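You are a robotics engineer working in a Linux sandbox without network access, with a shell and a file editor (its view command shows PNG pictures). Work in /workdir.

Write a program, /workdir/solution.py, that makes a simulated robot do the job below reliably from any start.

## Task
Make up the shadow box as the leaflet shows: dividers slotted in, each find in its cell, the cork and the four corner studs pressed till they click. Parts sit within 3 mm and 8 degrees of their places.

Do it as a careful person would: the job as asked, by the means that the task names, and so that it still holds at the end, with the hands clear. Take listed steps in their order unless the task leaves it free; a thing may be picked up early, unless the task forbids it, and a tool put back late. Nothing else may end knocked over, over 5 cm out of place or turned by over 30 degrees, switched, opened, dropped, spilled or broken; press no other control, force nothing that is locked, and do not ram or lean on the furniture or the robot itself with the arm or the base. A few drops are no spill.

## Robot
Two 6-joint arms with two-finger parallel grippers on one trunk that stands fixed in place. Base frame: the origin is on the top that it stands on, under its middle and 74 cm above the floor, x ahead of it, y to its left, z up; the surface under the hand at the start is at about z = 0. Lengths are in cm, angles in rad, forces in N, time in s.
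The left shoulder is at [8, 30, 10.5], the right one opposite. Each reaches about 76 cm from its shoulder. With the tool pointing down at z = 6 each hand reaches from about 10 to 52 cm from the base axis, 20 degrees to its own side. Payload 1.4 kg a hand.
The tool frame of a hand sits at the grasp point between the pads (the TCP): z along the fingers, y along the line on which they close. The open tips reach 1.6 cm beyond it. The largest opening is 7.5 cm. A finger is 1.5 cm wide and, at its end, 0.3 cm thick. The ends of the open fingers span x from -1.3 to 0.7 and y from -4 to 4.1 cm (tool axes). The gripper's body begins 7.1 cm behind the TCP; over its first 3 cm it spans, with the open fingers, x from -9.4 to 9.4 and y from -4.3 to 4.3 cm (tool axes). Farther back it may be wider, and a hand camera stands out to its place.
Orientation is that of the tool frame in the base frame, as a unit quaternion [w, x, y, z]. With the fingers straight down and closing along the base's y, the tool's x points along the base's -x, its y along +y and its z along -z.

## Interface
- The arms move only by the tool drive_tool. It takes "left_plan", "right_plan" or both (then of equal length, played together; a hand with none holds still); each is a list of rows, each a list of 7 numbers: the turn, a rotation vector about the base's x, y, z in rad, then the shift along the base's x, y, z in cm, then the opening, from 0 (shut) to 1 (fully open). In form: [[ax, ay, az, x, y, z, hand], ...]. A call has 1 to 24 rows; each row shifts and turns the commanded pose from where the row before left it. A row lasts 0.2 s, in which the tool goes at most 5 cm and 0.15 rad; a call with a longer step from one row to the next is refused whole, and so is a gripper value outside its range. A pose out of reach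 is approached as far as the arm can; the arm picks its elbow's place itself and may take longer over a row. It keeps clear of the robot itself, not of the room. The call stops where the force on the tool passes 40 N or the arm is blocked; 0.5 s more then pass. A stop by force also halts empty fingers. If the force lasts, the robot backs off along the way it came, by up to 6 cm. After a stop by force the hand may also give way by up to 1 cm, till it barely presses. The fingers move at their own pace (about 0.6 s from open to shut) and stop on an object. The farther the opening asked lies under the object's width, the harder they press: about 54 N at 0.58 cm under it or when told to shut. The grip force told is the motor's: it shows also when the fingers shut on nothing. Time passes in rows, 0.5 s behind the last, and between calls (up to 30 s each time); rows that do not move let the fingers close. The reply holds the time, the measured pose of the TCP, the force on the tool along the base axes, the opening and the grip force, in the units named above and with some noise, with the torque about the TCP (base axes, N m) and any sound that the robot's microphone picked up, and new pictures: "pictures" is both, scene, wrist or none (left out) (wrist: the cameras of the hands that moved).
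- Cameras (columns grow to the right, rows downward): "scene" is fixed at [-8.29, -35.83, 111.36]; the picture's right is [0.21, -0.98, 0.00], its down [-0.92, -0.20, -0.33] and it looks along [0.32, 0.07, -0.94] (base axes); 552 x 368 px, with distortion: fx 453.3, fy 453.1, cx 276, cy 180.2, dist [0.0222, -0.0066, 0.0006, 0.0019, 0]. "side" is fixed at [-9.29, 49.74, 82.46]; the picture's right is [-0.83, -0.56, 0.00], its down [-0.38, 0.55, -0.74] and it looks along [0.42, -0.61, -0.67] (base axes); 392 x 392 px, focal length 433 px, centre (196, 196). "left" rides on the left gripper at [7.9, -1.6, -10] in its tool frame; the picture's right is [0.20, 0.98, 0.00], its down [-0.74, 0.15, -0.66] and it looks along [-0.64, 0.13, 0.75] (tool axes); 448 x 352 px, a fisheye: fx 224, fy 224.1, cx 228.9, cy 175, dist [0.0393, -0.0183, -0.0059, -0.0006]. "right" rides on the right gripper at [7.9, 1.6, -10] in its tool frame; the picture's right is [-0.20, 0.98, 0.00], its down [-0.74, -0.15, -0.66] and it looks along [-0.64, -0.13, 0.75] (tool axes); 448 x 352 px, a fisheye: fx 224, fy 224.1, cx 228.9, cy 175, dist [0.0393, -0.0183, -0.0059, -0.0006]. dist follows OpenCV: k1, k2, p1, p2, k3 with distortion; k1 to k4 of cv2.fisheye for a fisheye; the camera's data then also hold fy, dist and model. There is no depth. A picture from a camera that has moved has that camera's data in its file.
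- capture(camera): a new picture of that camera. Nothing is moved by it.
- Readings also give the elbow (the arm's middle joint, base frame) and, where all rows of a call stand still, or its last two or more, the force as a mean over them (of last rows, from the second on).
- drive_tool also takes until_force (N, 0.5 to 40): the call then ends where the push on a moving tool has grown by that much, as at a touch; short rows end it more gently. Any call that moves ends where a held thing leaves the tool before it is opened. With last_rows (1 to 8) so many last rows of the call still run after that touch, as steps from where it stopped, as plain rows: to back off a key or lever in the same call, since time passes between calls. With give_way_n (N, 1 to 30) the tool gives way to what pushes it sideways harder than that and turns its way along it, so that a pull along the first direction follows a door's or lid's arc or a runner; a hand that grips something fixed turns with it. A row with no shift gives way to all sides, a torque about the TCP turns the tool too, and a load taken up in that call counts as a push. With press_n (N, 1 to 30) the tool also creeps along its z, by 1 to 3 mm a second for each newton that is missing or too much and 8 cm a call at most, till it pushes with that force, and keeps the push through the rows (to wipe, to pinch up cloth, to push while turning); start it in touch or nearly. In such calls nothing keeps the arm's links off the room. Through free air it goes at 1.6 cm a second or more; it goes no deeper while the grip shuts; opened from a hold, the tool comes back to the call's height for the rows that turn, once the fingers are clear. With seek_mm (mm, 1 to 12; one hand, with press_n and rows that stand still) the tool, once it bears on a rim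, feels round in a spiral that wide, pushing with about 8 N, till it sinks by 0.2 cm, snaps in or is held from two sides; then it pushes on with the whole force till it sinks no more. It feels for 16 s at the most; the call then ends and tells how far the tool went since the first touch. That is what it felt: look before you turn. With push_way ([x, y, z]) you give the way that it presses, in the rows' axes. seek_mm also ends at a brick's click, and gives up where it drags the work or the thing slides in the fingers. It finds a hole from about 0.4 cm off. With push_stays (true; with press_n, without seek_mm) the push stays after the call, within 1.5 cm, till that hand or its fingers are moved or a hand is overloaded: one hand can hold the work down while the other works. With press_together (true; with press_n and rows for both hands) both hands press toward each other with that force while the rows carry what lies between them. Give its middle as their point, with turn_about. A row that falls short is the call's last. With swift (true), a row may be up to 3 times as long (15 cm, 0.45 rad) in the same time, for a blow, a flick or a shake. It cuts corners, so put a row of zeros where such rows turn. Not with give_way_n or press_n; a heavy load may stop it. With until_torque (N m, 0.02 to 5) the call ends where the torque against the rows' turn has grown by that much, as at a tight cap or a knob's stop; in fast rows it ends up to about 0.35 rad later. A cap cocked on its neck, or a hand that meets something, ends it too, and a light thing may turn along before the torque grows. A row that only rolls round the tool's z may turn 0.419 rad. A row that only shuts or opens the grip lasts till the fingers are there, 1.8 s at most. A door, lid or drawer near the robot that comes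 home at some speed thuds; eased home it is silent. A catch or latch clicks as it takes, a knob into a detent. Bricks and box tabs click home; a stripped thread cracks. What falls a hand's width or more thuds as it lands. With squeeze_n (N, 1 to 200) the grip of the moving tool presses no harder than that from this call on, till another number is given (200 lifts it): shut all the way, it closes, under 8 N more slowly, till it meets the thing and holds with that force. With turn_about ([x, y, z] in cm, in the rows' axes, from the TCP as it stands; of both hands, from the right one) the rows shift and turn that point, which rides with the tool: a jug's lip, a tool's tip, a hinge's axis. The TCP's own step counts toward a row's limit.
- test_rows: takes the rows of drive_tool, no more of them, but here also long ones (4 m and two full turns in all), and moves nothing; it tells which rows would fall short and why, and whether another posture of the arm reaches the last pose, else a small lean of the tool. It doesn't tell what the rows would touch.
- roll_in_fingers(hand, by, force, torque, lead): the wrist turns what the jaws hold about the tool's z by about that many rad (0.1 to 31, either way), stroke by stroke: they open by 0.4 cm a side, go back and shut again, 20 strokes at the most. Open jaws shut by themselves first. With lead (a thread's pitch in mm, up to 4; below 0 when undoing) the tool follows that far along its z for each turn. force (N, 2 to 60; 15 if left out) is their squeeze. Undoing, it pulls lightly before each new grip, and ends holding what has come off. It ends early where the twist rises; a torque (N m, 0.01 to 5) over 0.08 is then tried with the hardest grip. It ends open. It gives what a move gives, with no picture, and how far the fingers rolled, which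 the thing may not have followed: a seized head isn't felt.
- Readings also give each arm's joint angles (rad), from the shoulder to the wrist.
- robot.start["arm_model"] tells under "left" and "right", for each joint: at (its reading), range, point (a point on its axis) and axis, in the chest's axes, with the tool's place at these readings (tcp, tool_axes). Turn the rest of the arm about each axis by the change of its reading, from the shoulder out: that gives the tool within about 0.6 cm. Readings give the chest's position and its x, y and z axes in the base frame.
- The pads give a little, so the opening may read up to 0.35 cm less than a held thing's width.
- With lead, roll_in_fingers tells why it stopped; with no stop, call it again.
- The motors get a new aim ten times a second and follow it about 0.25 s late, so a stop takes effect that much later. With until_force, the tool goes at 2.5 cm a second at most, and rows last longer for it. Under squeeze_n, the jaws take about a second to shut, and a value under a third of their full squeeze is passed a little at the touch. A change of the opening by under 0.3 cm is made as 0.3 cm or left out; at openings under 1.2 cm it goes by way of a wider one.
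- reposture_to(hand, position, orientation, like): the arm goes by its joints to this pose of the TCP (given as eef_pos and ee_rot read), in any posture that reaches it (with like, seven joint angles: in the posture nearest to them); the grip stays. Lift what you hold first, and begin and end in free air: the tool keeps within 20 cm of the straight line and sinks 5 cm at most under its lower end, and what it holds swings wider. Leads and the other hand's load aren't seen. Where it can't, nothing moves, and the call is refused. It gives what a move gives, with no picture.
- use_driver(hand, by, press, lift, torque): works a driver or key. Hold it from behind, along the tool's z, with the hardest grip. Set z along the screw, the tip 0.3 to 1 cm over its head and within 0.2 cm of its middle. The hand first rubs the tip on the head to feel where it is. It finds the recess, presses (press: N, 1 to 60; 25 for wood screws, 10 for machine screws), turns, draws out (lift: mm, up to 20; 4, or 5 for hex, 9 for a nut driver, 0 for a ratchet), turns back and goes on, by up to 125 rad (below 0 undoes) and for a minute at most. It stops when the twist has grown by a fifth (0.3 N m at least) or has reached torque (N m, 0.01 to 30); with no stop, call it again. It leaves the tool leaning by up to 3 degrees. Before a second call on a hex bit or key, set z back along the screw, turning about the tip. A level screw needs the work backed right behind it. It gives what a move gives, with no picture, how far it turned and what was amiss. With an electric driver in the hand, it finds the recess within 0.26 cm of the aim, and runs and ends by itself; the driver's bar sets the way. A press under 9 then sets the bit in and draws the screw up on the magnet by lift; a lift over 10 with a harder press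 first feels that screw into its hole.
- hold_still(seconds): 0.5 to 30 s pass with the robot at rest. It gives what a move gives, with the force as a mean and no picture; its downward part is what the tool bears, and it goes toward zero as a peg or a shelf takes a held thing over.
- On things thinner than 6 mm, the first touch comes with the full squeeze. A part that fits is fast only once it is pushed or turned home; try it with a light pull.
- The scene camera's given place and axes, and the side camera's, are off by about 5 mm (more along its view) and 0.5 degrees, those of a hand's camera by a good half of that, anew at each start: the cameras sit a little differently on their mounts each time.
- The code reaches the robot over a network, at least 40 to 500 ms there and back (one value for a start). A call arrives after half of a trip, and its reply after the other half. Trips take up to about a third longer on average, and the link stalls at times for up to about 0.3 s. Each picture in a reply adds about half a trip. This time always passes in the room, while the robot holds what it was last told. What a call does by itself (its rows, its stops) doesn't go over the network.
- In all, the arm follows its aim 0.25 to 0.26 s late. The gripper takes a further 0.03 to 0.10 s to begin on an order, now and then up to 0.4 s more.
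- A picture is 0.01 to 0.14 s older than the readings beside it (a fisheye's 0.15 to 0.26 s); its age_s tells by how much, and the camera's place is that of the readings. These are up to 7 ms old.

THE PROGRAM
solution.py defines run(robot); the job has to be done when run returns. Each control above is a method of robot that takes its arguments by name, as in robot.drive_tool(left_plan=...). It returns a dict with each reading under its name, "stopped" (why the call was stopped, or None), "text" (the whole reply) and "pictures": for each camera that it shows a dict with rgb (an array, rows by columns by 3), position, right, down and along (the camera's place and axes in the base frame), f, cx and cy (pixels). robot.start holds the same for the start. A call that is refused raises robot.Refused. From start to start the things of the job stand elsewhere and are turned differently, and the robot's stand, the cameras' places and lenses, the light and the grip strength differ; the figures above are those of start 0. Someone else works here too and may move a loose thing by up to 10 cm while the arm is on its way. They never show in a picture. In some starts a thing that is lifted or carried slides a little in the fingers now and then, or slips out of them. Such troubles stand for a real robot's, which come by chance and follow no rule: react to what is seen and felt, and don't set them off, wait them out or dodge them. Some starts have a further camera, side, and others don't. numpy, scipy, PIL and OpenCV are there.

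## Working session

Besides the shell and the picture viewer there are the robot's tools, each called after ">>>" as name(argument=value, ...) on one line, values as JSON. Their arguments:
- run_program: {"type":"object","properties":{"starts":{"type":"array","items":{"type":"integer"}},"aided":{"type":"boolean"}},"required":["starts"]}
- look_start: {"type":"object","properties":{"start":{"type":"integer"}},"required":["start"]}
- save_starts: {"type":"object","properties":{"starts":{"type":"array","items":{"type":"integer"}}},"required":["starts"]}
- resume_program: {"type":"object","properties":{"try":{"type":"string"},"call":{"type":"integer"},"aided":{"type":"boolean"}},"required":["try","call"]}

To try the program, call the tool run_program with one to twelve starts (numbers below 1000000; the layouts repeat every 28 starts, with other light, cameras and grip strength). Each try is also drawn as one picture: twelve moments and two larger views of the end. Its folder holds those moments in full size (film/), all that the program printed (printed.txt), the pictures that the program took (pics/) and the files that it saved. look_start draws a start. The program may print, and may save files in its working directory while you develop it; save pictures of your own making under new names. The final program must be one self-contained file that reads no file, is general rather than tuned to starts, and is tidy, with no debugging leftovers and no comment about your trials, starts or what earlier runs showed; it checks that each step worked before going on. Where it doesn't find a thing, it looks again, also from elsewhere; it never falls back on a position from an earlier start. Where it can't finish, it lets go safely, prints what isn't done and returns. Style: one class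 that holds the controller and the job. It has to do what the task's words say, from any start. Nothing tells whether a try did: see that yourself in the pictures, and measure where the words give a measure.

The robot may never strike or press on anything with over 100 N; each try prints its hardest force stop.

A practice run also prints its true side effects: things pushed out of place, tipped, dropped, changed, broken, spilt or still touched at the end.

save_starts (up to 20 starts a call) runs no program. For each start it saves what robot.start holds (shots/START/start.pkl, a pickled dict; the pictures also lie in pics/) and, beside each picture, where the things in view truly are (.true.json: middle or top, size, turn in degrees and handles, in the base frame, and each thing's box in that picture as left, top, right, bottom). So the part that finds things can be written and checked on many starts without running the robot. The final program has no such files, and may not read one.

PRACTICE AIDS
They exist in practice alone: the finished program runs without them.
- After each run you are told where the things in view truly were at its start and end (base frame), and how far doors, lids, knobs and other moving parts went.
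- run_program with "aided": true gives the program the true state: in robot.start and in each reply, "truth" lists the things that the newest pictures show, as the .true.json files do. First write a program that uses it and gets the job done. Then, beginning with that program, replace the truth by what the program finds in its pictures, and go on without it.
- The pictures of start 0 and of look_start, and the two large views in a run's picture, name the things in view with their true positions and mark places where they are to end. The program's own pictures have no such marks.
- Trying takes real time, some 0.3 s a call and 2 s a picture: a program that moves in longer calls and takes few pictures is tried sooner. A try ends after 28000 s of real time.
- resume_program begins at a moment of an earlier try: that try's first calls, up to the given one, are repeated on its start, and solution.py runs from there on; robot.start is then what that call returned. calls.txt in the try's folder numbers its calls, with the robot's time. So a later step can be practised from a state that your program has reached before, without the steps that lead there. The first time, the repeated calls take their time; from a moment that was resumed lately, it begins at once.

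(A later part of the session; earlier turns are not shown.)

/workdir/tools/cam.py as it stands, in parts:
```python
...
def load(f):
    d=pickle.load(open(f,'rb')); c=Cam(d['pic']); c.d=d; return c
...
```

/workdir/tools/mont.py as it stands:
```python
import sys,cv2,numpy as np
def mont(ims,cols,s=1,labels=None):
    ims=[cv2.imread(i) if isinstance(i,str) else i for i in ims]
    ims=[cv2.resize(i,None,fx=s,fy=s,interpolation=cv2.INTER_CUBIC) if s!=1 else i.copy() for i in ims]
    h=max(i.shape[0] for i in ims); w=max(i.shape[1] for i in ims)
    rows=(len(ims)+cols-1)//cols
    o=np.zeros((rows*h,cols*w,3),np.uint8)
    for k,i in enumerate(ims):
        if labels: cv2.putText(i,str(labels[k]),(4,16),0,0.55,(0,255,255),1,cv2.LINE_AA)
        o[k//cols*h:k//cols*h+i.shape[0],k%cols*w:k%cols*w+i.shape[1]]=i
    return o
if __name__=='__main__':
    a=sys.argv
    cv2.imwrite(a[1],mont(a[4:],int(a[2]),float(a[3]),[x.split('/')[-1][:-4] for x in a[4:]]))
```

```bash
cd /workdir; cat src/f_search.py src/n_find.py
```

```text
# ------------------------------------------------------------------------------------ finding things

WARMTH, GREEN, LIGHT = range(3)
GRID = np.stack(np.meshgrid(np.arange(-25.0, 86), np.arange(-90.0, 91), indexing="ij"), -1)


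def colours(image):
    """Warmth, greenness and lightness of each pixel; warmth and lightness are counted from the table's."""
    red, green, blue = cv2.split(np.log(cv2.GaussianBlur(image, (0, 0), 0.7) + 4))
    tones = np.dstack([red - blue, green - (red + blue) / 2, (red + green + blue) / 3])
    table = (abs(tones[..., GREEN] - 0.14) < 0.04) & (tones[..., LIGHT] > 3.9) & (abs(tones[..., WARMTH] - 0.2) < 0.45)
    return tones - (np.median(tones[table], 0) if table.sum() > 500 else (0.15, 0, 4.9)) * np.array([1, 0, 1], np.float32)


def table_likeness(tones):
    """From -1 on other things to 1 on the green table."""
    return np.clip(np.minimum((tones[..., GREEN] - 0.085) / 0.025, (0.3 - abs(tones[..., WARMTH])) / 0.08), -1, 1)


def top_view(views, measure, z, grid=GRID, steepest=0.25):
    """A measure of the pixels' colours, laid on the level plane at height z and averaged over the views."""
    total, weights = np.zeros(grid.shape[:2]), np.zeros(grid.shape[:2])
    for view in views:
        points = np.dstack([grid, np.full(grid.shape[:2], z)])
        local = apply(inverse(view.camera), points)
        pixels = project(view.lens, local)
        slope = (view.camera[2, 3] - z) / norm(local, axis=2)
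        weight = (sample(view.clear, pixels) > 200) * (slope > steepest) * slope ** 2
        total += weight * measure(sample(view.tones, pixels))
        weights += weight
    return total / (weights + 0.03)


def best_matches(layers, yaws, allowed=True, grid=GRID, count=1):
    """The flat poses at which a pattern scores highest, the best first.

    A layer is (top view, points, weight); its score is the weight times the view's mean under the points.
    """
    spacing = grid[1, 0, 0] - grid[0, 0, 0]
    half = int(max(norm(points, axis=1).max() for _, points, _ in layers) / spacing) + 1
    best, best_yaw = np.full(grid.shape[:2], -9, np.float32), np.zeros(grid.shape[:2])
    for yaw in yaws:
        score = 0
        for picture, points, weight in layers:
            kernel = np.zeros((2 * half + 1,) * 2, np.float32)
            cells = np.round(points @ flat_pose(0, 0, yaw)[:2, :2].T / spacing).astype(int) + half
            np.add.at(kernel, tuple(cells.T), weight / len(points))
            score = score + cv2.filter2D(picture.astype(np.float32), -1, kernel, borderType=cv2.BORDER_CONSTANT)
        better = allowed & (score > best)
        best[better], best_yaw[better] = score[better], yaw
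    peaks = np.argwhere((best >= cv2.dilate(best, np.ones((9, 9), np.uint8))) & (best > -9))
    return [flat_pose(*grid[i, j], best_yaw[i, j]) for i, j in peaks[np.argsort(-best[tuple(peaks.T)])[:count]]]


def ring(a, b, margins):
    return np.vstack([rectangle(0, 0, a + margin, b + margin, 0, 1)[:, :2] for margin in margins])


def find_leaflet(views):
    """The leaflet's foot: a leaning sheet that hides the table, with table in front of it and beside it."""
    across = np.arange(-LEAFLET_WIDTH + 0.7, LEAFLET_WIDTH, 1.4)
    beside = np.array([side * (LEAFLET_WIDTH + gap) for side in (-1, 1) for gap in (0.7, 1.7, 2.7)])
    front = np.array([(x, y) for x in (-0.7, -1.7, -2.7) for y in across])
    layers = [(top_view(views, table_likeness, 0), front, 2.0)]
    for z in (0.8, 2.5, 6, 11, 17):
        picture, x = top_view(views, table_likeness, z, steepest=0.1), z * np.tan(LEAFLET_LEAN)
        inside = np.r_[across, across[:2], across[-2:]]
        layers += [(picture, np.c_[0 * inside + x, inside], -1.0), (picture, np.c_[0 * beside + x, beside], 0.4)]
    return best_matches(layers, np.arange(-75, 76, 3) * DEG, norm(GRID, axis=2) > 20)[0]


def find_box(views, allowed=True):
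    """The box up to a half turn: a dark rim round light cells, with table all round it."""
    cells = np.array([np.add(cell(column, row), (i, j)) for column in range(4) for row in (-1, 1)
                      for i in (-1.5, 0, 1.5) for j in (-1.5, 0, 1.5)])
    light = top_view(views, lambda tones: np.clip(tones[..., LIGHT] + 0.25, -0.4, 0.4), 2)
    low, high = (top_view(views, table_likeness, z) for z in (0, RIM))
    around, rim = ring(BOX_LENGTH, BOX_WIDTH, (0.6, 1.6)), ring(BOX_LENGTH, BOX_WIDTH, (-0.6,))
    layers = [(low, around, 1.0), (high, around, 1.0), (low, rim, -1.0), (high, rim, -1.0), (high, cells, -0.5),
              (light, cells, 2.0), (light, rim, -2.0)]
    return best_matches(layers, np.arange(0, 180, 4) * DEG, allowed)[0]


def find_rack(views, allowed):
    """The dividers' rack: a dark brown plate with table all round it."""
    plate = np.array([(x, y) for x in np.arange(-5, 5.1) for y in np.arange(-8, 8.1)])
    table = top_view(views, table_likeness, PLATE)
    brown = top_view(views, lambda tones: np.clip(tones[..., WARMTH] * 5, 0, 1), PLATE)
    layers = [(table, plate, -1.0), (brown, plate, 1.0), (table, ring(RACK_WIDTH, RACK_LENGTH, (0.7, 1.7)), 2.0)]
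    return best_matches(layers, np.arange(0, 180, 3) * DEG, allowed)[0]


def colour_likeness(kind, tones):
    """From 0 to 1: how like the kind's colour these are. Glare and shade change strong colours most."""
    warmth, green = kind.colour
    return np.exp(-0.5 * ((tones[..., WARMTH] - warmth) / (0.12 + 0.27 * abs(warmth))) ** 2
                  - 0.5 * ((tones[..., GREEN] - green) / (0.04 + 0.2 * abs(green))) ** 2)


def find_candidates(kind, views, grid, allowed, z, count):
    """Poses at height z where something of the kind's colour and outline seems to stand."""
    picture = top_view(views, lambda tones: colour_likeness(kind, tones), z + kind.height, grid, 0.45)
    step = 0.45 / kind.radius if kind.radius > 2 else np.pi
    found = best_matches([(picture, kind.face[:, :2], 1.0), (picture, kind.around, -0.8)], np.arange(0, np.pi, step),
                         allowed, grid, count)
    return [raised(where, z) for where in found]


def table_edge(views):
    """The convex outline of the table as far as it was seen, as rows of (normal, distance)."""
    seen = (top_view(views, table_likeness, 0, steepest=0.4) > 0.3).astype(np.uint8)
    seen = cv2.morphologyEx(seen, cv2.MORPH_OPEN, np.ones((5, 5), np.uint8))
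    feet = [SHOULDER[hand][:2] + (x, y) for hand in HANDS for x in (-24, 10) for y in (-8, 8)]
    corners = cv2.convexHull(np.vstack([GRID[seen > 0], feet]).astype(np.float32))[:, 0]
    sides = np.roll(corners, -1, 0) - corners
    normals = sides[:, ::-1] * (1, -1) / norm(sides, axis=1, keepdims=True)
    return np.c_[normals, (normals * corners).sum(1)]


def clear_pixels(lens, camera, spheres, gripper=None):
    """Where a picture isn't taken up by the robot. The gripper is its pose in the camera's axes and its opening."""
    rays = pixel_rays(lens)
    centres = apply(inverse(camera), spheres[:, :3])
    distances = norm(centres, axis=1)
    limits = np.sqrt(np.maximum(distances ** 2 - spheres[:, 3] ** 2, 1))
    coarse = (rays[::2, ::2] @ centres.T.astype(np.float32) < limits).all(2).astype(np.uint8) * 255
    clear = cv2.resize(coarse, rays.shape[1::-1], interpolation=cv2.INTER_NEAREST)
    if gripper:
        where, opening = gripper
        clear[rays[..., 2] < 0.51] = 0
        pieces = [finger[i:i + 2].reshape(-1, 3) for finger in finger_points(opening, FINGER_SECTIONS)
                  for i in range(len(finger) - 1)]
        pieces += [[(x, y + dy, z) for x in (0.8, -9) for dy in (0, 2) for z in (-6, -11)] for y in range(-5, 5, 2)]
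        for piece in pieces:
            cv2.fillConvexPoly(clear, cv2.convexHull(project(lens, apply(where, piece)).round().astype(np.int32)), 0)
    return cv2.erode(clear, np.ones((5, 5), np.uint8), borderValue=0)


def estimate(mean, covariance, clues, start):
    """The state and its covariance that best explain the clues, each a (residual function, information)."""
    state, prior = start, np.linalg.inv(covariance)
    for _ in range(3):
        normal, pull = prior.copy(), prior @ (mean - state)
        for residual, information in clues:
            miss, J = linearised(residual, state)
            weighted = J.T @ information / (1 + miss @ information @ miss / (16 * len(miss)))
            normal += weighted @ J
            pull -= weighted @ miss
        state = state + np.linalg.solve(normal, pull)
    return state, np.linalg.inv(normal)


def linearised(function, state):
    value = function(state)
    return value, np.array([function(state + step) - value for step in np.eye(len(state)) * 5e-4]).T / 5e-4


    # ---- finding the parts

    def open_table(self, spots, margin):
        """Which spots (x, y) lie on the table, at least margin from its edge, the box, the leaflet and the robot."""
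        points = np.c_[spots.reshape(-1, 2), np.zeros(spots.size // 2)]
        in_box = abs(apply(inverse(self.box()), points)[:, :2]) - (BOX_LENGTH, BOX_WIDTH)
        gaps = [norm(np.maximum(in_box, 0), axis=1) + np.minimum(in_box.max(1), 0), leaflet_gap(apply(inverse(self.leaflet), points)),
                *[distance - points[:, :2] @ (x, y) for x, y, distance in self.table],
                *[norm(points[:, :2] - foot, axis=1) - 4.5 for foot in ((0, 0), (6, 30), (6, -30))]]
        return (np.min(gaps, 0) > margin).reshape(spots.shape[:-1])

    def ground(self, kind, where):
        """The height of what a part stands on there: the rack's plate or the table."""
        on_rack = distance_to(RACK, apply(inverse(self.rack) @ levelled(where, 0.25), kind.face * (1, 1, 0)))
        return PLATE * (np.mean(on_rack < 0) > 0.25)

    def others_in(self, view, but=None):
        """The models that may hide something in a view, with their poses in the camera's axes."""
        return [(solid, inverse(view.camera) @ where) for solid, where in self.obstacles(but) if solid is not RACK]

    def measure(self, part, view, where, reach, turn=0.0):
        """Fit a part that stands within reach of a pose, turned by up to turn. The rating goes from 0 to 1."""
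        kind, expected = part.kind, inverse(view.camera) @ where
        others = [(solid, T) for solid, T in self.others_in(view, part)
                  if kind.radius + reach > 0 and 1 < norm(T[:3, 3] - expected[:3, 3]) < solid.reach + kind.radius + 6]
        turns = np.linspace(-1, 1, 2 * round(min(turn, kind.period / 2) * kind.radius / 0.2) + 1) * min(turn, kind.period / 2)
        spread = [0.5, 0.5, 0.15, 0.008, 0.008, 0.1 if kind.period else 1e-4]
        starts = scan(view, kind.solid, expected, reach, turns if len(turns) > 1 else [0], 0.15, others)[:3]
        fits = [fit(view, kind.solid, start, spread, (2.5, 2, 2, 1.5), others=others) for start in starts]
        for found in fits:
            pixels = project(view.lens, apply(found.pose, kind.face))[None]
            shown = sample(view.clear, pixels)[0] > 200
            colour = colour_likeness(kind, np.median(sample(view.tones, pixels)[0, shown], 0)) if shown.any() else 0
            found.rating = found.share * min(1.0, 1.6 * colour ** 0.5) * min(1.0, 2.5 * shown.mean())
            found.place = view.camera @ found.pose
        return max(fits, key=lambda found: found.rating, default=Record(rating=0.0, place=where))

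    def sights_of(self, kind, where, views):
        """The views that show a part at this pose, the best first."""
        points = apply(where, np.c_[kind.around[::7], kind.around[::7, 0] * 0 + kind.height / 2])
        rated = [(self.shows(view.camera, view, points).mean() ** 2 / norm(view.camera[:3, 3] - where[:3, 3]), view) for view in views]
        return [view for merit, view in sorted(rated, key=lambda pair: -pair[0]) if merit > 0.003]

    def search(self, parts, views, centre=None, reach=13.0):
        """Look for these parts of one kind in the views, round a place or all over. Returns those not found."""
        kind = parts[0].kind
        if centre is None:
            grid = np.stack(np.meshgrid(np.arange(-12, 76, 0.3), np.arange(-86, 86, 0.3), indexing="ij"), -1)
        else:
            steps = np.arange(-reach - kind.radius, reach + kind.radius, 0.3)
            grid = np.stack(np.meshgrid(steps, steps, indexing="ij"), -1) + centre[:2, 3]
        earlier = [part.pose for part in parts]
        for part in parts:
            part.pose = None
        rated = []
        standing = PLATE * (kind.width < 1)
        for where in find_candidates(kind, views, grid, self.open_table(grid, 0), standing, 3 * len(parts) + 4):
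            where = levelled(where, self.ground(kind, where))
            found = [self.measure(parts[0], view, where, 1.2 + kind.radius / 8, np.pi if kind.radius < 3 else 0.05)
                     for view in self.sights_of(kind, where, views)[:3]]
            if found:
                best = max(found, key=lambda each: each.rating)
                agreeing = [each.rating for each in found if norm(each.place[:2, 3] - best.place[:2, 3]) < 1]
                rated.append(((best.rating + sum(agreeing) / len(found)) / 2, levelled(best.place, where[2, 3])))
        missing = list(zip(parts, earlier))
        for rating, where in sorted(rated, key=lambda pair: -pair[0]):
            body = apply(where, kind.face * (1, 1, 0.5))
            if missing and rating > FOUND and np.mean(self.gap_to_things(body) < 0) < 0.15:
                missing.pop(0)[0].pose = where
        for part, where in missing:
            part.pose = where
        return [part for part, _ in missing]

    def take_stock(self, views):
        """Find every loose part whose place isn't known. Tells whether all are known now."""
        for kind in sorted(KINDS, key=lambda each: -each.radius):
            wanted = [part for part in self.parts if part.kind is kind and self.place_of(part) is None]
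            if wanted:
                self.search(wanted, views)
        return all(self.place_of(part) is not None for part in self.parts)
```

```bash
cd /workdir; cat src/m_job.py
```

```text
# ------------------------------------------------------------------------------------ the controller

# The calibration state: per arm ten joint errors and the camera's [shift, turn] on its mount; then the box.
ERRORS = {"left": slice(0, 10), "right": slice(16, 26)}
MOUNT = {"left": slice(10, 16), "right": slice(26, 32)}
BOX_STATE = slice(32, 36)  # x, y, yaw, z
STATE_SPREAD = np.array(([0.03] * 6 + [0.015] * 4 + [0.2, 0.2, 0.45] + [0.005] * 3) * 2 + [1.5, 1.5, 0.06, 0.05])
ARM_NOISE = np.array([0.05] * 3 + [0.003] * 3)  # what the arm's model leaves unexplained, at the tool
CLEAR_HEIGHT = 5.2  # above everything that lies on the table
FOUND = 0.5  # the least rating of a part that counts as seen


class ShadowBoxJob:
    """Controls the two arms and does the job."""

    def __init__(self, robot):
        self.robot, self.reply = robot, robot.start
        self.aim = {hand: self.reading(hand) for hand in HANDS}
        self.grip = {hand: min(FULL_OPENING, self.reply[hand + "_opening"]) for hand in HANDS}
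        self.state, self.covariance = np.zeros(len(STATE_SPREAD)), np.diag(STATE_SPREAD ** 2)
        self.views = []
        self.parts = [Record(kind=kind, pose=None, seat=None) for kind in KINDS for _ in kind.goals]
        self.leaflet = self.table = self.rack = None

    # ---- where things are

    def reading(self, hand):
        return pose_from_reading(self.reply[hand + "_eef_pos"], self.reply[hand + "_ee_rot"])

    def angles(self, hand):
        """The joint angles by the motors, worked out from the finer reading of the tool's pose."""
        q = joints_for(hand, self.reading(hand))
        return np.delete(self.reply[hand + "_joint angles"], 2) if q is None else q

    def links(self, hand, q=None, state=None):
        q, state = self.angles(hand) if q is None else q, self.state if state is None else state
        return forward(hand, q + joint_errors(state[ERRORS[hand]], q))

    def tool(self, hand, q=None, state=None):
        """The true pose of the tool."""
        return self.links(hand, q, state)[3]

    def mount(self, hand, state=None):
        """The camera's pose in the tool's axes."""
        return nudged(CAMERA[hand], (self.state if state is None else state)[MOUNT[hand]])

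    def camera(self, hand, q=None, state=None):
        return self.tool(hand, q, state) @ self.mount(hand, state)

    def box(self, state=None):
        return flat_pose(*(self.state if state is None else state)[BOX_STATE])

    def angles_for(self, hand, T):
        """The motor angles that truly bring the tool to this pose, or None."""
        q = joints_for(hand, T)
        if q is None:
            return None
        errors = self.state[ERRORS[hand]]
        return q - joint_errors(errors, q - joint_errors(errors, q))

    def place_of(self, part):
        """Where a part stands, loose or in the box; None while it is held or not found."""
        return part.pose if part.seat is None else self.box() @ part.seat

    def obstacles(self, but=None):
        """The models and poses of what lies on the table."""
        found = [(BOX, self.box()), (RACK, self.rack)] + [(part.kind.solid, self.place_of(part)) for part in self.parts if part is not but]
        return [(solid, where) for solid, where in found if where is not None]

    def gap_to_things(self, points, but=None):
        """Each point's distance from the nearest thing on the table, up to a few cm."""
        gaps = np.full(len(points), 6.0)
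        for solid, where in self.obstacles(but):
            local = apply(inverse(where), points)
            if norm(local, axis=1).min() < solid.reach + 6:
                gaps = np.minimum(gaps, distance_to(solid, local))
        return gaps

    def clearance(self, hand, q):
        """The arm's least distance from the leaflet, the table's edge, the rest of the robot and things below."""
        links = self.links(hand, q)
        arm = link_spheres(links)
        spheres = np.vstack([arm, np.c_[apply(links[3], FINGER_SPHERES[:, :3]), FINGER_SPHERES[:, 3]]])
        centres, radii = spheres[:, :3], spheres[:, 3]
        at_hand = np.r_[HAND_SPHERES, [True] * len(FINGER_SPHERES)]
        gaps = [leaflet_gap(apply(inverse(self.leaflet), centres)) - radii - 1,
                (self.table[:, 2] - centres[:, :2] @ self.table[:, :2].T).min(1) - radii,
                sphere_gaps(spheres, link_spheres(self.links(HANDS[hand == "left"]))) - 1,
                sphere_gaps(spheres[at_hand], np.vstack([FIXED_SPHERES, arm[LINK_SPHERES[:, 0] == 0]]))]
        low = arm[arm[:, 2] - arm[:, 3] < CLEAR_HEIGHT]
        if len(low):
            gaps.append(np.minimum(low[:, 2], self.gap_to_things(low[:, :3])) - low[:, 3])
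        return min(gap.min() for gap in gaps)

    # ---- moving

    def drive(self, hand, poses=(), grip=None, still=0, picture=False, **options):
        """Command the tool through these poses of its readings. Tells whether all rows ran."""
        self.grip[hand] = self.grip[hand] if grip is None else float(np.clip(grip, 0, FULL_OPENING))
        rows, last, opening = [], self.aim[hand], self.grip[hand] / FULL_OPENING
        for T in poses:
            turn, shift = turn_of(T @ inverse(last)), T[:3, 3] - last[:3, 3]
            count = int(max(norm(turn) / 0.148, norm(shift) / 4.9)) + 1
            rows += [[*(turn / count).tolist(), *(shift / count).tolist(), opening]] * count
            last = T
        rows += [[0.0] * 6 + [opening]] * max(still, not rows)
        while rows:
            batch, rows = rows[:24], rows[24:]
            shown = {"pictures": "wrist"} if picture and not rows else {}
            self.reply = self.robot.drive_tool(**{hand + "_plan": batch}, **shown, **options)
            if self.reply["stopped"] or "out of reach" in self.reply["text"]:
                self.aim[hand] = self.reading(hand)
                return False
        self.aim[hand] = last
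        return True

    def leg(self, hand, start, goal):
        """Joint angles, one set a row, that lead from start to goal with the tool's height changing evenly."""
        ends = [forward(hand, q)[3] for q in (start, goal)]
        probes = [forward(hand, start + (goal - start) * share)[3] for share in np.linspace(0, 1, 7)]
        steps = np.array([offset(a, b) for a, b in zip(probes, probes[1:])])
        count = int(6 * max(norm(steps[:, :3], axis=1).max() / 4, norm(steps[:, 3:], axis=1).max() / 0.14)) + 1
        shares = np.clip((np.arange(count + 1) + 0.5) / count, 0, 1)
        path = []
        for share in shares[:-1]:
            q = start + (goal - start) * share
            T = forward(hand, q)[3]
            dip = ends[0][2, 3] + (ends[1][2, 3] - ends[0][2, 3]) * share - T[2, 3]
            lifted = joints_for(hand, raised(T, dip)) if dip > 0 and T[2, 3] < 16 else q
            path.append(lifted if joint_margin(lifted) > 0.01 else q)
        return path + [goal]

    def route(self, hand, start, goal):
        """A clear path between two sets of joint angles, drawn in toward the shoulder where need be, or None."""
        def drawn_in(q, roll):
            return np.array([q[0], -0.12, 1.85, 1.41, np.pi / 2, roll])

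        needed = min(0.0, self.clearance(hand, start), self.clearance(hand, goal)) - 0.3
        middle = (start + goal) / 2
        for stops in ([], [drawn_in(middle, middle[5])], [drawn_in(start, start[5])], [drawn_in(goal, goal[5])],
                      [drawn_in(start, start[5]), drawn_in(goal, goal[5])],
                      [np.r_[start[0], 0.1, 1.6, 1.2, np.pi / 2, start[5]], np.r_[goal[0], 0.1, 1.6, 1.2, np.pi / 2, goal[5]]]):
            corners = [start, *stops, goal]
            path = [q for a, b in zip(corners, corners[1:]) for q in self.leg(hand, a, b)]
            if all(self.clearance(hand, q) > needed for q in path):
                return path
        return None

    def travel(self, hand, goal, **options):
        """Take the arm through free air to these joint angles. Tells whether it got there."""
        path = self.route(hand, self.angles(hand), goal)
        return path is not None and self.drive(hand, [forward(hand, q)[3] for q in path], **options)

    def park(self, hand):
        """Fold the arm up out of the other's way."""
        if self.reading(hand)[2, 3] > 40:
            return True
        return any(self.clearance(hand, q) > 0 and self.travel(hand, q)
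                   for q in (PARKED + [azimuth, 0, 0, 0, 0, 0] for azimuth in (-0.3, 0, 0.4, -0.8)))

    def take_turn(self, hand):
        self.park(HANDS[hand == "left"])

    # ---- looking

    def view_of(self, name, picture):
        """A picture with what is needed to measure in it."""
        hand = name if name in HANDS else None
        view = Record(hand=hand, image=picture["rgb"].astype(np.float32), lens=lens_of(picture), gripper=None)
        view.tones = colours(view.image)
        if hand:
            view.q = self.angles(hand)
            view.camera = self.camera(hand)
            view.gripper = inverse(self.mount(hand)), self.reply[hand + "_opening"]
        else:
            view.camera = pose_from_axes(picture["position"], [picture[axis] for axis in ("right", "down", "along")])
        arms = [link_spheres(self.links(side))[~HAND_SPHERES | (side != hand)] for side in HANDS]
        view.clear = clear_pixels(view.lens, view.camera, np.vstack([FIXED_SPHERES, *arms]), view.gripper)
        return view

    def look(self, name):
        """A new picture, or the one that came with the last move."""
        pictures = self.reply.get("pictures") or {}
        picture = pictures.pop(name, None) or self.robot.capture(camera=name)["pictures"][name]
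        return self.view_of(name, picture)

    def look_from(self, hand, q, grip=None):
        return self.look(hand) if self.travel(hand, q, grip=grip, still=2, picture=True) else None

    def viewpoints(self, hand, heights):
        """Joint angles all round the arm from which its camera looks down on the table."""
        found = []
        side = -1 if hand == "left" else 1
        for azimuth in np.arange(-90, 106, 15) * DEG * side:
            for radius in (22, 29, 36, 42):
                place = SHOULDER[hand][:2] + radius * np.array([np.cos(azimuth), np.sin(azimuth)])
                for yaw, lean in ((0, 0), (-50, -10), (50, -10), (-95, -20), (95, -20)):
                    options = (self.angles_for(hand, tool_pose((*place, z), azimuth + yaw * DEG, lean * DEG)) for z in heights)
                    q = next((q for q in options if joint_margin(q) > 0.07), None)
                    if q is not None and self.clearance(hand, q) > 2:
                        found.append(q)
        return found

    def shows(self, camera, view, points):
        """How well a camera at this pose, masked like the view, shows each point: 0 (not) to 1 (near, from above)."""
        local = apply(inverse(camera), points)
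        distance = norm(local, axis=1)
        visible = sample(view.clear, project(view.lens, local)[None])[0] > 200
        return visible * np.clip((camera[2, 3] / distance - 0.5) * 4, 0, 1) * np.clip((55 - distance) / 15, 0, 1)

    def blank_view(self, hand):
        """The lens of a hand's camera and what the open gripper leaves of its picture."""
        lens = next(view.lens for view in self.views if view.hand == hand)
        gripper = inverse(self.mount(hand)), FULL_OPENING
        return Record(lens=lens, clear=clear_pixels(lens, np.eye(4), np.empty((0, 4)), gripper))

    def sweep(self):
        """Picture all the table that the arms reach."""
        spots = GRID[::3, ::3].reshape(-1, 2)
        spots = np.c_[spots, np.zeros(len(spots))]
        nearest = np.min([norm(spots[:, :2] - SHOULDER[hand][:2], axis=1) for hand in HANDS], 0)
        behind = apply(inverse(self.leaflet), spots)
        spots = spots[(nearest > 8) & (nearest < 64) & (spots[:, 0] > -4) & (behind[:, 0] < np.where(abs(behind[:, 1]) < 21, 0, 14))
                      & ((self.table[:, 2] - spots[:, :2] @ self.table[:, :2].T).min(1) > 5)]
        options = []
        for hand in HANDS:
            blank = self.blank_view(hand)
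            options += [(hand, q, self.shows(self.camera(hand, q), blank, spots)) for q in self.viewpoints(hand, (14.5, 13, 11))]
        wanted, chosen = np.ones(len(spots)), []
        while options and len(chosen) < 14:
            best = max(options, key=lambda option: option[2] @ wanted)
            if best[2] @ wanted < 10:
                break
            chosen.append(best)
            wanted *= 1 - 0.9 * best[2]
        for hand in HANDS:
            self.tour(hand, [q for side, q, _ in chosen if side == hand])

    def tour(self, hand, stops):
        """Take a picture at each of these joint angles, the nearest first."""
        if stops:
            self.take_turn(hand)
        while stops:
            stops.sort(key=lambda q: norm(q - self.angles(hand)))
            view = self.look_from(hand, stops.pop(0), FULL_OPENING)
            self.views += [view] * (view is not None)

    # ---- calibration

    def learn(self, clues):
        self.state, self.covariance = estimate(self.state, self.covariance, clues, self.state)

    def finger_clue(self, hand):
        """Where the camera sits on its mount, from the open fingers, which stand still in its pictures."""
        views = [view for view in self.views if view.hand == hand and view.gripper[1] > FULL_OPENING - 0.1]
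        image = np.median([view.image for view in views], 0)
        steady = Record(image=image, lens=views[0].lens, clear=np.full(image.shape[:2], 255, np.uint8))
        found = fit(steady, OPEN_FINGERS, inverse(CAMERA[hand]), [0.3] * 3 + [0.005] * 3, (8, 6, 4, 3, 2, 1.5))
        trust = found.information * (found.share > 0.6)
        return lambda state: offset(found.pose, inverse(self.mount(hand, state))), trust

    def fit_box(self, view, others=(), flipped=False):
        """Fit the box in a hand's picture. The result also holds the clue that this gives on the state."""
        def expected(state):
            return inverse(self.camera(view.hand, view.q, state)) @ self.box(state)

        guess = expected(self.state)
        _, J = linearised(lambda state: offset(guess, expected(state)), self.state)
        from_tool = inverse(self.tool(view.hand, view.q)) @ self.box()
        _, K = linearised(lambda step: offset(from_tool, nudged(np.eye(4), step) @ from_tool), np.zeros(6))
        noise = K @ np.diag(ARM_NOISE ** 2) @ K.T
        spread = J @ self.covariance @ J.T + noise
        doubt = np.sqrt(np.trace(spread[:3, :3]) + 100 * np.trace(spread[3:, 3:]))
        guess = guess @ flat_pose(0, 0, np.pi * flipped)
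        starts = [guess] if doubt < 0.5 else scan(view, BOX, guess, min(4.5, 3 * doubt), np.arange(-10, 11, 2.5) * DEG, 0.4)[:3]
        fits = [fit(view, BOX, guess, spread * 4, (8, 6, 5, 4, 3, 2, 1.5), start, others) for start in starts or [guess]]
        found = max(fits, key=lambda each: each.count)
        trust = np.linalg.inv(np.linalg.inv(found.information + 1e-3 * np.eye(6)) * 4 + noise)
        found.clue = lambda state: offset(found.pose, expected(state)), trust
        found.good = found.share > 0.55 and found.count > 70
        return found

    def box_views(self, hand, count):
        """Joint angles, unlike each other, from which the hand's camera sees much of the box."""
        points = apply(self.box(), [(x, y, 2) for x in np.linspace(-12, 12, 7) for y in (-6, 0, 6)])
        blank = self.blank_view(hand)
        options = [(self.shows(camera, blank, points).mean() * min(1.0, 26 / norm(camera[:3, 3] - points.mean(0))), q)
                   for q in self.viewpoints(hand, (9, 7.5)) for camera in [self.camera(hand, q)]]
        chosen = []
        while options and len(chosen) < count:
            chosen.append(max(options, key=lambda o: o[0] * min([1.5] + [norm(o[1] - q) for q in chosen]) ** 0.5)[1])
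        return chosen

    def calibrate(self):
        """Work out each arm's errors and the box's pose from pictures of the box and of the fingers."""
        mean, covariance = self.state.copy(), self.covariance
        fingers = [self.finger_clue(hand) for hand in HANDS]
        self.state, self.covariance = estimate(mean, covariance, fingers, self.state)
        views = [view for view in self.views if view.hand]
        votes = sum(self.fit_box(view, flipped=True).count - self.fit_box(view).count for view in self.best_of_box(views)[:4])
        if votes > 0:
            mean[BOX_STATE][2] += np.pi
            self.state[BOX_STATE][2] += np.pi
        clues = {}
        for view in self.best_of_box(views) * 2:
            found = None if id(view) in clues else self.fit_box(view)
            if found and found.good:
                clues[id(view)] = view.hand, found.clue
                self.state, self.covariance = estimate(mean, covariance, fingers + [clue for _, clue in clues.values()], self.state)
        for view in views:
            view.camera = self.camera(view.hand, view.q)
        return {hand: sum(side == hand for side, _ in clues.values()) for hand in HANDS}

    def best_of_box(self, views):
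        """The views that show a fair part of the box, the best first."""
        points = apply(self.box(), [(x, y, 2) for x in np.linspace(-12, 12, 7) for y in (-6, 0, 6)])
        rated = [(self.shows(view.camera, view, points).mean(), view) for view in views]
        return [view for share, view in sorted(rated, key=lambda pair: -pair[0]) if share > 0.2]

    def map_room(self):
        self.leaflet = find_leaflet(self.views)
        self.table = table_edge(self.views)

    def survey(self):
        """Find the leaflet, the table and the box, and calibrate both arms."""
        self.views = [self.look(name) for name in list(self.reply["pictures"])]
        self.map_room()
        box = find_box(self.views)
        self.state[BOX_STATE] = *box[:2, 3], yaw_of(box), 0
        self.sweep()
        box = find_box(self.views)
        self.state[BOX_STATE] = *box[:2, 3], yaw_of(box), 0
        for hand in HANDS[::-1]:
            self.tour(hand, self.box_views(hand, 4))
        counts = self.calibrate()
        self.map_room()
        return counts
```

```bash
cd /workdir; cat tools/lib.py tools/dev.py tools/findtest.py; cat solution.py; ls runs
```

```text
# dev loader: executes the source pieces in one namespace
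import glob as _g, pickle, sys, time, json, os
import hashlib as _h
_src=''.join(open(_f).read() for _f in sorted(_g.glob('/workdir/src/[a-z]_*.py'))) if not os.environ.get('SRC') else open(os.environ['SRC']).read()
_f='/workdir/build/all_%s.py'%_h.md5(_src.encode()).hexdigest()[:6]
if not os.path.exists(_f): open(_f,'w').write(_src)
exec(compile(_src,_f,'exec'),globals()); SOURCE=_f
np.set_printoptions(precision=3,suppress=True,linewidth=170)
from mont import mont
def draw(view,solid,T,s=3,others=(),im=None,col=(255,255,0),r=8):
    if im is None: im=cv2.resize(np.clip(view.image,0,255).astype(np.uint8)[...,::-1],None,fx=s,fy=s,interpolation=cv2.INTER_CUBIC)
    for u in seen_edges(view,solid,T,others)[1]: cv2.circle(im,tuple(int(v) for v in ((u+.5)*s-.5)*8),r,col,-1,cv2.LINE_AA,3)
    return im
def crop(im,uv,s,half):
    c=((np.asarray(uv)+.5)*s).astype(int); h=int(half*s); p=cv2.copyMakeBorder(im,h,h,h,h,cv2.BORDER_CONSTANT)
    c=np.clip(c,0,[im.shape[1],im.shape[0]]); return p[c[1]:c[1]+2*h,c[0]:c[0]+2*h][::-1,::-1].copy()
# dev helpers: recording robot wrapper and replay
from lib import *
class Rec:
    """wraps the robot, logs calls and replies (with pictures) to calls.pkl"""
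    def __init__(s,robot):
        s.r=robot; s.Refused=robot.Refused; s.f=open('calls.pkl','wb'); s.start=robot.start; s.n=0; s.truth={}
        pickle.dump(('start',{},robot.start),s.f); s.f.flush()
    def __getattr__(s,name):
        def call(**k):
            r=getattr(s.r,name)(**k); s.n+=1; pickle.dump((name,k,r),s.f); s.f.flush(); return r
        return call
def calls(path):
    f=open(path,'rb'); out=[]
    while True:
        try: out.append(pickle.load(f))
        except (EOFError,pickle.UnpicklingError): return out
class Fake:
    """kinematic stand-in that returns the start pictures"""
    class Refused(Exception): pass
    def __init__(s,n):
        s.start=pickle.load(open(f'/workdir/shots/{n}/start.pkl','rb')); s.pics=dict(s.start['pictures']); s.d=dict(s.start); s.t=0
        s.T={h:pose_from_reading(s.d[h+'_eef_pos'],s.d[h+'_ee_rot']) for h in HANDS}
    def drive_tool(s,pictures=None,**k):
        from scipy.spatial.transform import Rotation as R
        for h in HANDS:
            for r in k.get(h+'_plan',[]):
                assert norm(r[:3])<=.15 and norm(r[3:6])<=5
                T=s.T[h].copy(); T[:3,:3]=pose(turn=r[:3])[:3,:3]@T[:3,:3]; T[:3,3]+=r[3:6]; s.T[h]=T; s.t+=.2
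                if joint_margin(joints_for(h,T))<0: print('LIMIT',h,joints_for(h,T))
            s.d[h+'_eef_pos']=s.T[h][:3,3].tolist(); s.d[h+'_ee_rot']=np.roll(R.from_matrix(s.T[h][:3,:3]).as_quat(),1).tolist()
        s.t+=.8
        return {**s.d,'time':s.t,'stopped':None,'text':'','pictures':dict(s.pics) if pictures else {}}
    def capture(s,camera): return {'pictures':dict(s.pics)}
class Replay:
    """returns the recorded replies in order, whatever is asked"""
    class Refused(Exception): pass
        s.c=calls(path); s.start=s.c[0][2]; s.i=0
    def __getattr__(s,name):
        def call(**k):
            s.i+=1
            assert s.c[s.i][0]==name,(s.i,s.c[s.i][0],name)
            return s.c[s.i][2]
        return call
def load_views(run):
    """a job with all recorded pictures as views (uncalibrated)"""
    R=Replay(f'/workdir/runs/{run}/calls.pkl'); job=ShadowBoxJob(R); job.views=[]
    for i,(name,k,r) in enumerate(R.c):
        if name!='capture': job.reply=r
        for n,p in (r.get('pictures') or {}).items():
            v=job.view_of(n,p); v.call=i; v.name=n; v.truth=r.get('truth'); v.reply=job.reply; job.views.append(v)
    job.calls=R.c
    return job
def bgr(view): return np.clip(view.image,0,255).astype(np.uint8)[...,::-1].copy()
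def calibrated(run,fresh=False):
    job=load_views(run); f=f'/workdir/runs/{run}/cal.pkl'
    if os.path.exists(f) and not fresh: job.state,job.covariance,job.leaflet,job.table=pickle.load(open(f,'rb'))
    else:
        allv=job.views; job.views=allv[:23]; job.map_room(); box=find_box(job.views); job.state[BOX_STATE]=*box[:2,3],yaw_of(box),0
        job.views=allv; job.calibrate(); job.views=allv[:23]; job.map_room(); job.views=allv
        pickle.dump((job.state,job.covariance,job.leaflet,job.table),open(f,'wb'))
    for v in job.views:
        if v.hand: v.camera=job.camera(v.hand,v.q); v.gripper=(inverse(job.mount(v.hand)),v.gripper[1])
    return job
import sys; sys.path.insert(0,'/workdir/tools')
from dev import *
NAME={'tiny bottle':'bottle','large disc bead':'large bead','small disc bead':'small bead','resin mask':'mask'}
def truths(C):
    tr={}
    for c in C:
        for x in c[2].get('truth') or []: tr[(x['name'],round(x['centre'][0]),round(x['centre'][1]))]=x
    return list(tr.values())
if __name__=='__main__':
  for run in sys.argv[1:]:
    job=calibrated(run); views=[v for v in job.views[:23] if v.hand]; t=time.process_time()
    job.rack=find_rack(views,job.open_table(GRID,4))
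    import linecache
    log={}
    def tracer(fr,ev,arg):
        if fr.f_code.co_name!='search': return None
        def loc(fr,ev,arg):
            if ev=='return': log[fr.f_locals['kind'].name]=sorted([round(float(r),2) for r,_ in fr.f_locals['rated']])[::-1]
            return loc
        return loc
    sys.settrace(tracer); ok=job.take_stock(views); sys.settrace(None)
    print(run,ok,'cpu %.0f'%(time.process_time()-t),'rack',job.rack[:2,3],round(yaw_of(job.rack)/DEG)); tr=truths(job.calls); s=''
    for k in KINDS:
        e=[]
        for p in job.parts:
            if p.kind is not k: continue
            xs=[x for x in tr if NAME.get(x['name'],x['name'])==k.name]
            if p.pose is None: e.append('NONE')
            elif 'stud' in k.name: e.append('%.0f,%.0f'%tuple(p.pose[:2,3]))
            else:
                x=min(xs,key=lambda x:norm(p.pose[:2,3]-x['centre'][:2])); e.append('%.1f'%norm(p.pose[:2,3]-x['centre'][:2])+('/%.0f'%(wrap(yaw_of(p.pose)-x['yaw']*DEG,k.period)/DEG) if k.period else ''))
        s+=f' | {k.name} '+' '.join(e)+' '+str(log[k.name][:len(k.goals)+1]).replace(' ','').replace('0.','.')
    print(s)
import sys; sys.path.insert(0,'/workdir/tools')
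from dev import *
def run(robot):
    job=ShadowBoxJob(robot); job.views=[job.look(n) for n in list(job.reply['pictures'])]; job.map_room(); job.state[BOX_STATE]=200,0,0,0
    s=int(os.getcwd().split('start')[-1]); rng=np.random.default_rng(s); log=[]
    hand='right' if s%2 else 'left'; sg=1 if hand=='right' else -1
    job.take_turn(hand)
    for mode in(0,1):
        q0=np.array([0.0 if mode==0 else .75,0.15,1.65,1.34,np.pi/2,0]); print(job.travel(hand,q0,still=1,grip=4)); n=0
        while n<130:
            if mode==0: az=rng.uniform(-.3,.3); r=rng.uniform(3,15); p=SHOULDER[hand][:2]+r*np.array([np.cos(az),np.sin(az)])
            else: a=rng.uniform(-1.7,.6); r=rng.uniform(5,13); p=r*np.array([np.cos(a),sg*np.sin(a)]); az=np.arctan2(*(p-SHOULDER[hand][:2])[::-1])
            q=joints_for(hand,tool_pose((*p,rng.uniform(1.5,8)),az+rng.uniform(-2,2),rng.uniform(-40,25)*DEG))
            if joint_margin(q)<.03: continue
            n+=1; qs=[q0+(q-q0)*t for t in np.linspace(0,1,25)[1:]**.6]; last=job.aim[hand]; rows=[]
            for x in qs:
                T=forward(hand,x)[3]; rows.append([*turn_of(T@inverse(last)).tolist(),*(T[:3,3]-last[:3,3]).tolist(),4/7.5]); last=T
            r=robot.test_rows(**{hand+'_plan':rows}); log.append((hand,mode,qs,r['text']))
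    pickle.dump(log,open('log.pkl','wb')); print({k:v for k,v in r.items() if k!='text'})
003_start11
004_start11
005_start11
006_start11
007_start11
008_start0
008_start11
009_start11
009_start6
009_start7
010_start34
010_start35
010_start6
010_start7
011_start0
011_start1
011_start2
011_start3
012_start4
012_start5
012_start8
012_start9
013_start0
013_start11
```

View /workdir/start0/pics/000_scene.png

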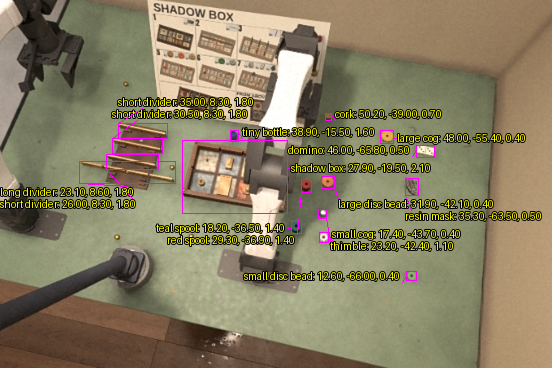

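```bash
cd /workdir; ls shots/1 shots/1/pics; python - <<'E'
import json,glob
for f in sorted(glob.glob('shots/1/pics/*true.json'))[:3]:
    d=json.load(open(f)); d=d if isinstance(d,list) else d.get('things',d)
    print(f)
    if 'scene' in f:
        for x in d: print(x)
E
```

```text
shots/1:
pics
start.pkl

shots/1/pics:
000_left.json
000_left.png
000_left.true.json
000_right.json
000_right.png
000_right.true.json
000_scene.json
000_scene.png
000_scene.true.json
000_side.json
000_side.png
000_side.true.json
shots/1/pics/000_left.true.json
shots/1/pics/000_right.true.json
shots/1/pics/000_scene.true.json
{'name': 'shadow box', 'centre': [27.8, -9.9, 2.1], 'size': [25.8, 14.4, 4.1], 'yaw': -92.0, 'tilt': 0, 'foot_top_z': [0.0, 4.1], 'box': [238, 139, 340, 227]}
{'name': 'red spool', 'centre': [32.1, -44.3, 1.4], 'size': [2.4, 2.3, 2.8], 'yaw': 150.0, 'tilt': 0, 'foot_top_z': [0.0, 2.8], 'box': [401, 222, 413, 232]}
{'name': 'teal spool', 'centre': [20.8, -27.9, 1.4], 'size': [2.4, 2.3, 2.8], 'yaw': 121.0, 'tilt': 0, 'foot_top_z': [0.0, 2.8]}
{'name': 'tiny bottle', 'centre': [41.1, 4.2, 1.6], 'size': [2.0, 2.0, 3.1], 'yaw': -145.0, 'tilt': 0, 'foot_top_z': [0.0, 3.1], 'box': [267, 119, 274, 129]}
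{'name': 'large cog', 'centre': [31.4, -39.3, 0.4], 'size': [3.4, 3.4, 0.8], 'yaw': -89.0, 'tilt': 0, 'foot_top_z': [0.0, 0.8], 'box': [382, 215, 395, 227]}
{'name': 'small cog', 'centre': [28.6, -50.9, 0.4], 'size': [2.3, 2.3, 0.8], 'yaw': -105.0, 'tilt': 0, 'foot_top_z': [0.0, 0.8], 'box': [419, 246, 428, 255]}
{'name': 'large disc bead', 'centre': [11.4, -44.5, 0.4], 'size': [3.0, 3.0, 0.8], 'yaw': 68.0, 'tilt': 0, 'foot_top_z': [0.0, 0.8], 'box': [369, 288, 381, 300]}
{'name': 'small disc bead', 'centre': [22.2, -35.6, 0.4], 'size': [2.1, 2.1, 0.8], 'yaw': -174.0, 'tilt': 0, 'foot_top_z': [0.0, 0.8], 'box': [358, 239, 366, 247]}
{'name': 'domino', 'centre': [39.5, -9.2, 0.5], 'size': [2.2, 4.4, 0.9], 'yaw': 63.0, 'tilt': 0, 'foot_top_z': [0.0, 0.9], 'box': [299, 143, 315, 157]}
{'name': 'resin mask', 'centre': [41.8, -17.1, 0.5], 'size': [3.1, 4.6, 0.9], 'yaw': 170.0, 'tilt': 0, 'foot_top_z': [0.0, 0.9], 'box': [328, 150, 342, 162]}
{'name': 'thimble', 'centre': [15.9, -6.2, 1.1], 'size': [1.8, 1.7, 2.2], 'yaw': 158.0, 'tilt': 0, 'foot_top_z': [0.0, 2.2], 'box': [255, 207, 261, 215]}
{'name': 'long divider', 'centre': [21.5, 18.3, 1.8], 'size': [24.3, 0.4, 2.6], 'yaw': -90.0, 'tilt': 0, 'foot_top_z': [0.5, 3.1], 'box': [160, 134, 231, 175]}
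{'name': 'short divider', 'centre': [26.0, 18.3, 1.8], 'size': [12.9, 0.4, 2.6], 'yaw': -90.0, 'tilt': 0, 'foot_top_z': [0.5, 3.1], 'box': [184, 131, 222, 154]}
{'name': 'short divider', 'centre': [30.5, 18.3, 1.8], 'size': [12.9, 0.4, 2.6], 'yaw': -90.0, 'tilt': 0, 'foot_top_z': [0.5, 3.1], 'box': [192, 119, 231, 142]}
{'name': 'short divider', 'centre': [35.0, 18.3, 1.8], 'size': [12.9, 0.4, 2.6], 'yaw': -90.0, 'tilt': 0, 'foot_top_z': [0.5, 3.1], 'box': [201, 107, 239, 131]}
{'name': 'cork', 'centre': [16.5, -29.9, 0.7], 'size': [1.6, 1.6, 1.4], 'yaw': -82.0, 'tilt': 0, 'foot_top_z': [0.0, 1.4]}
```

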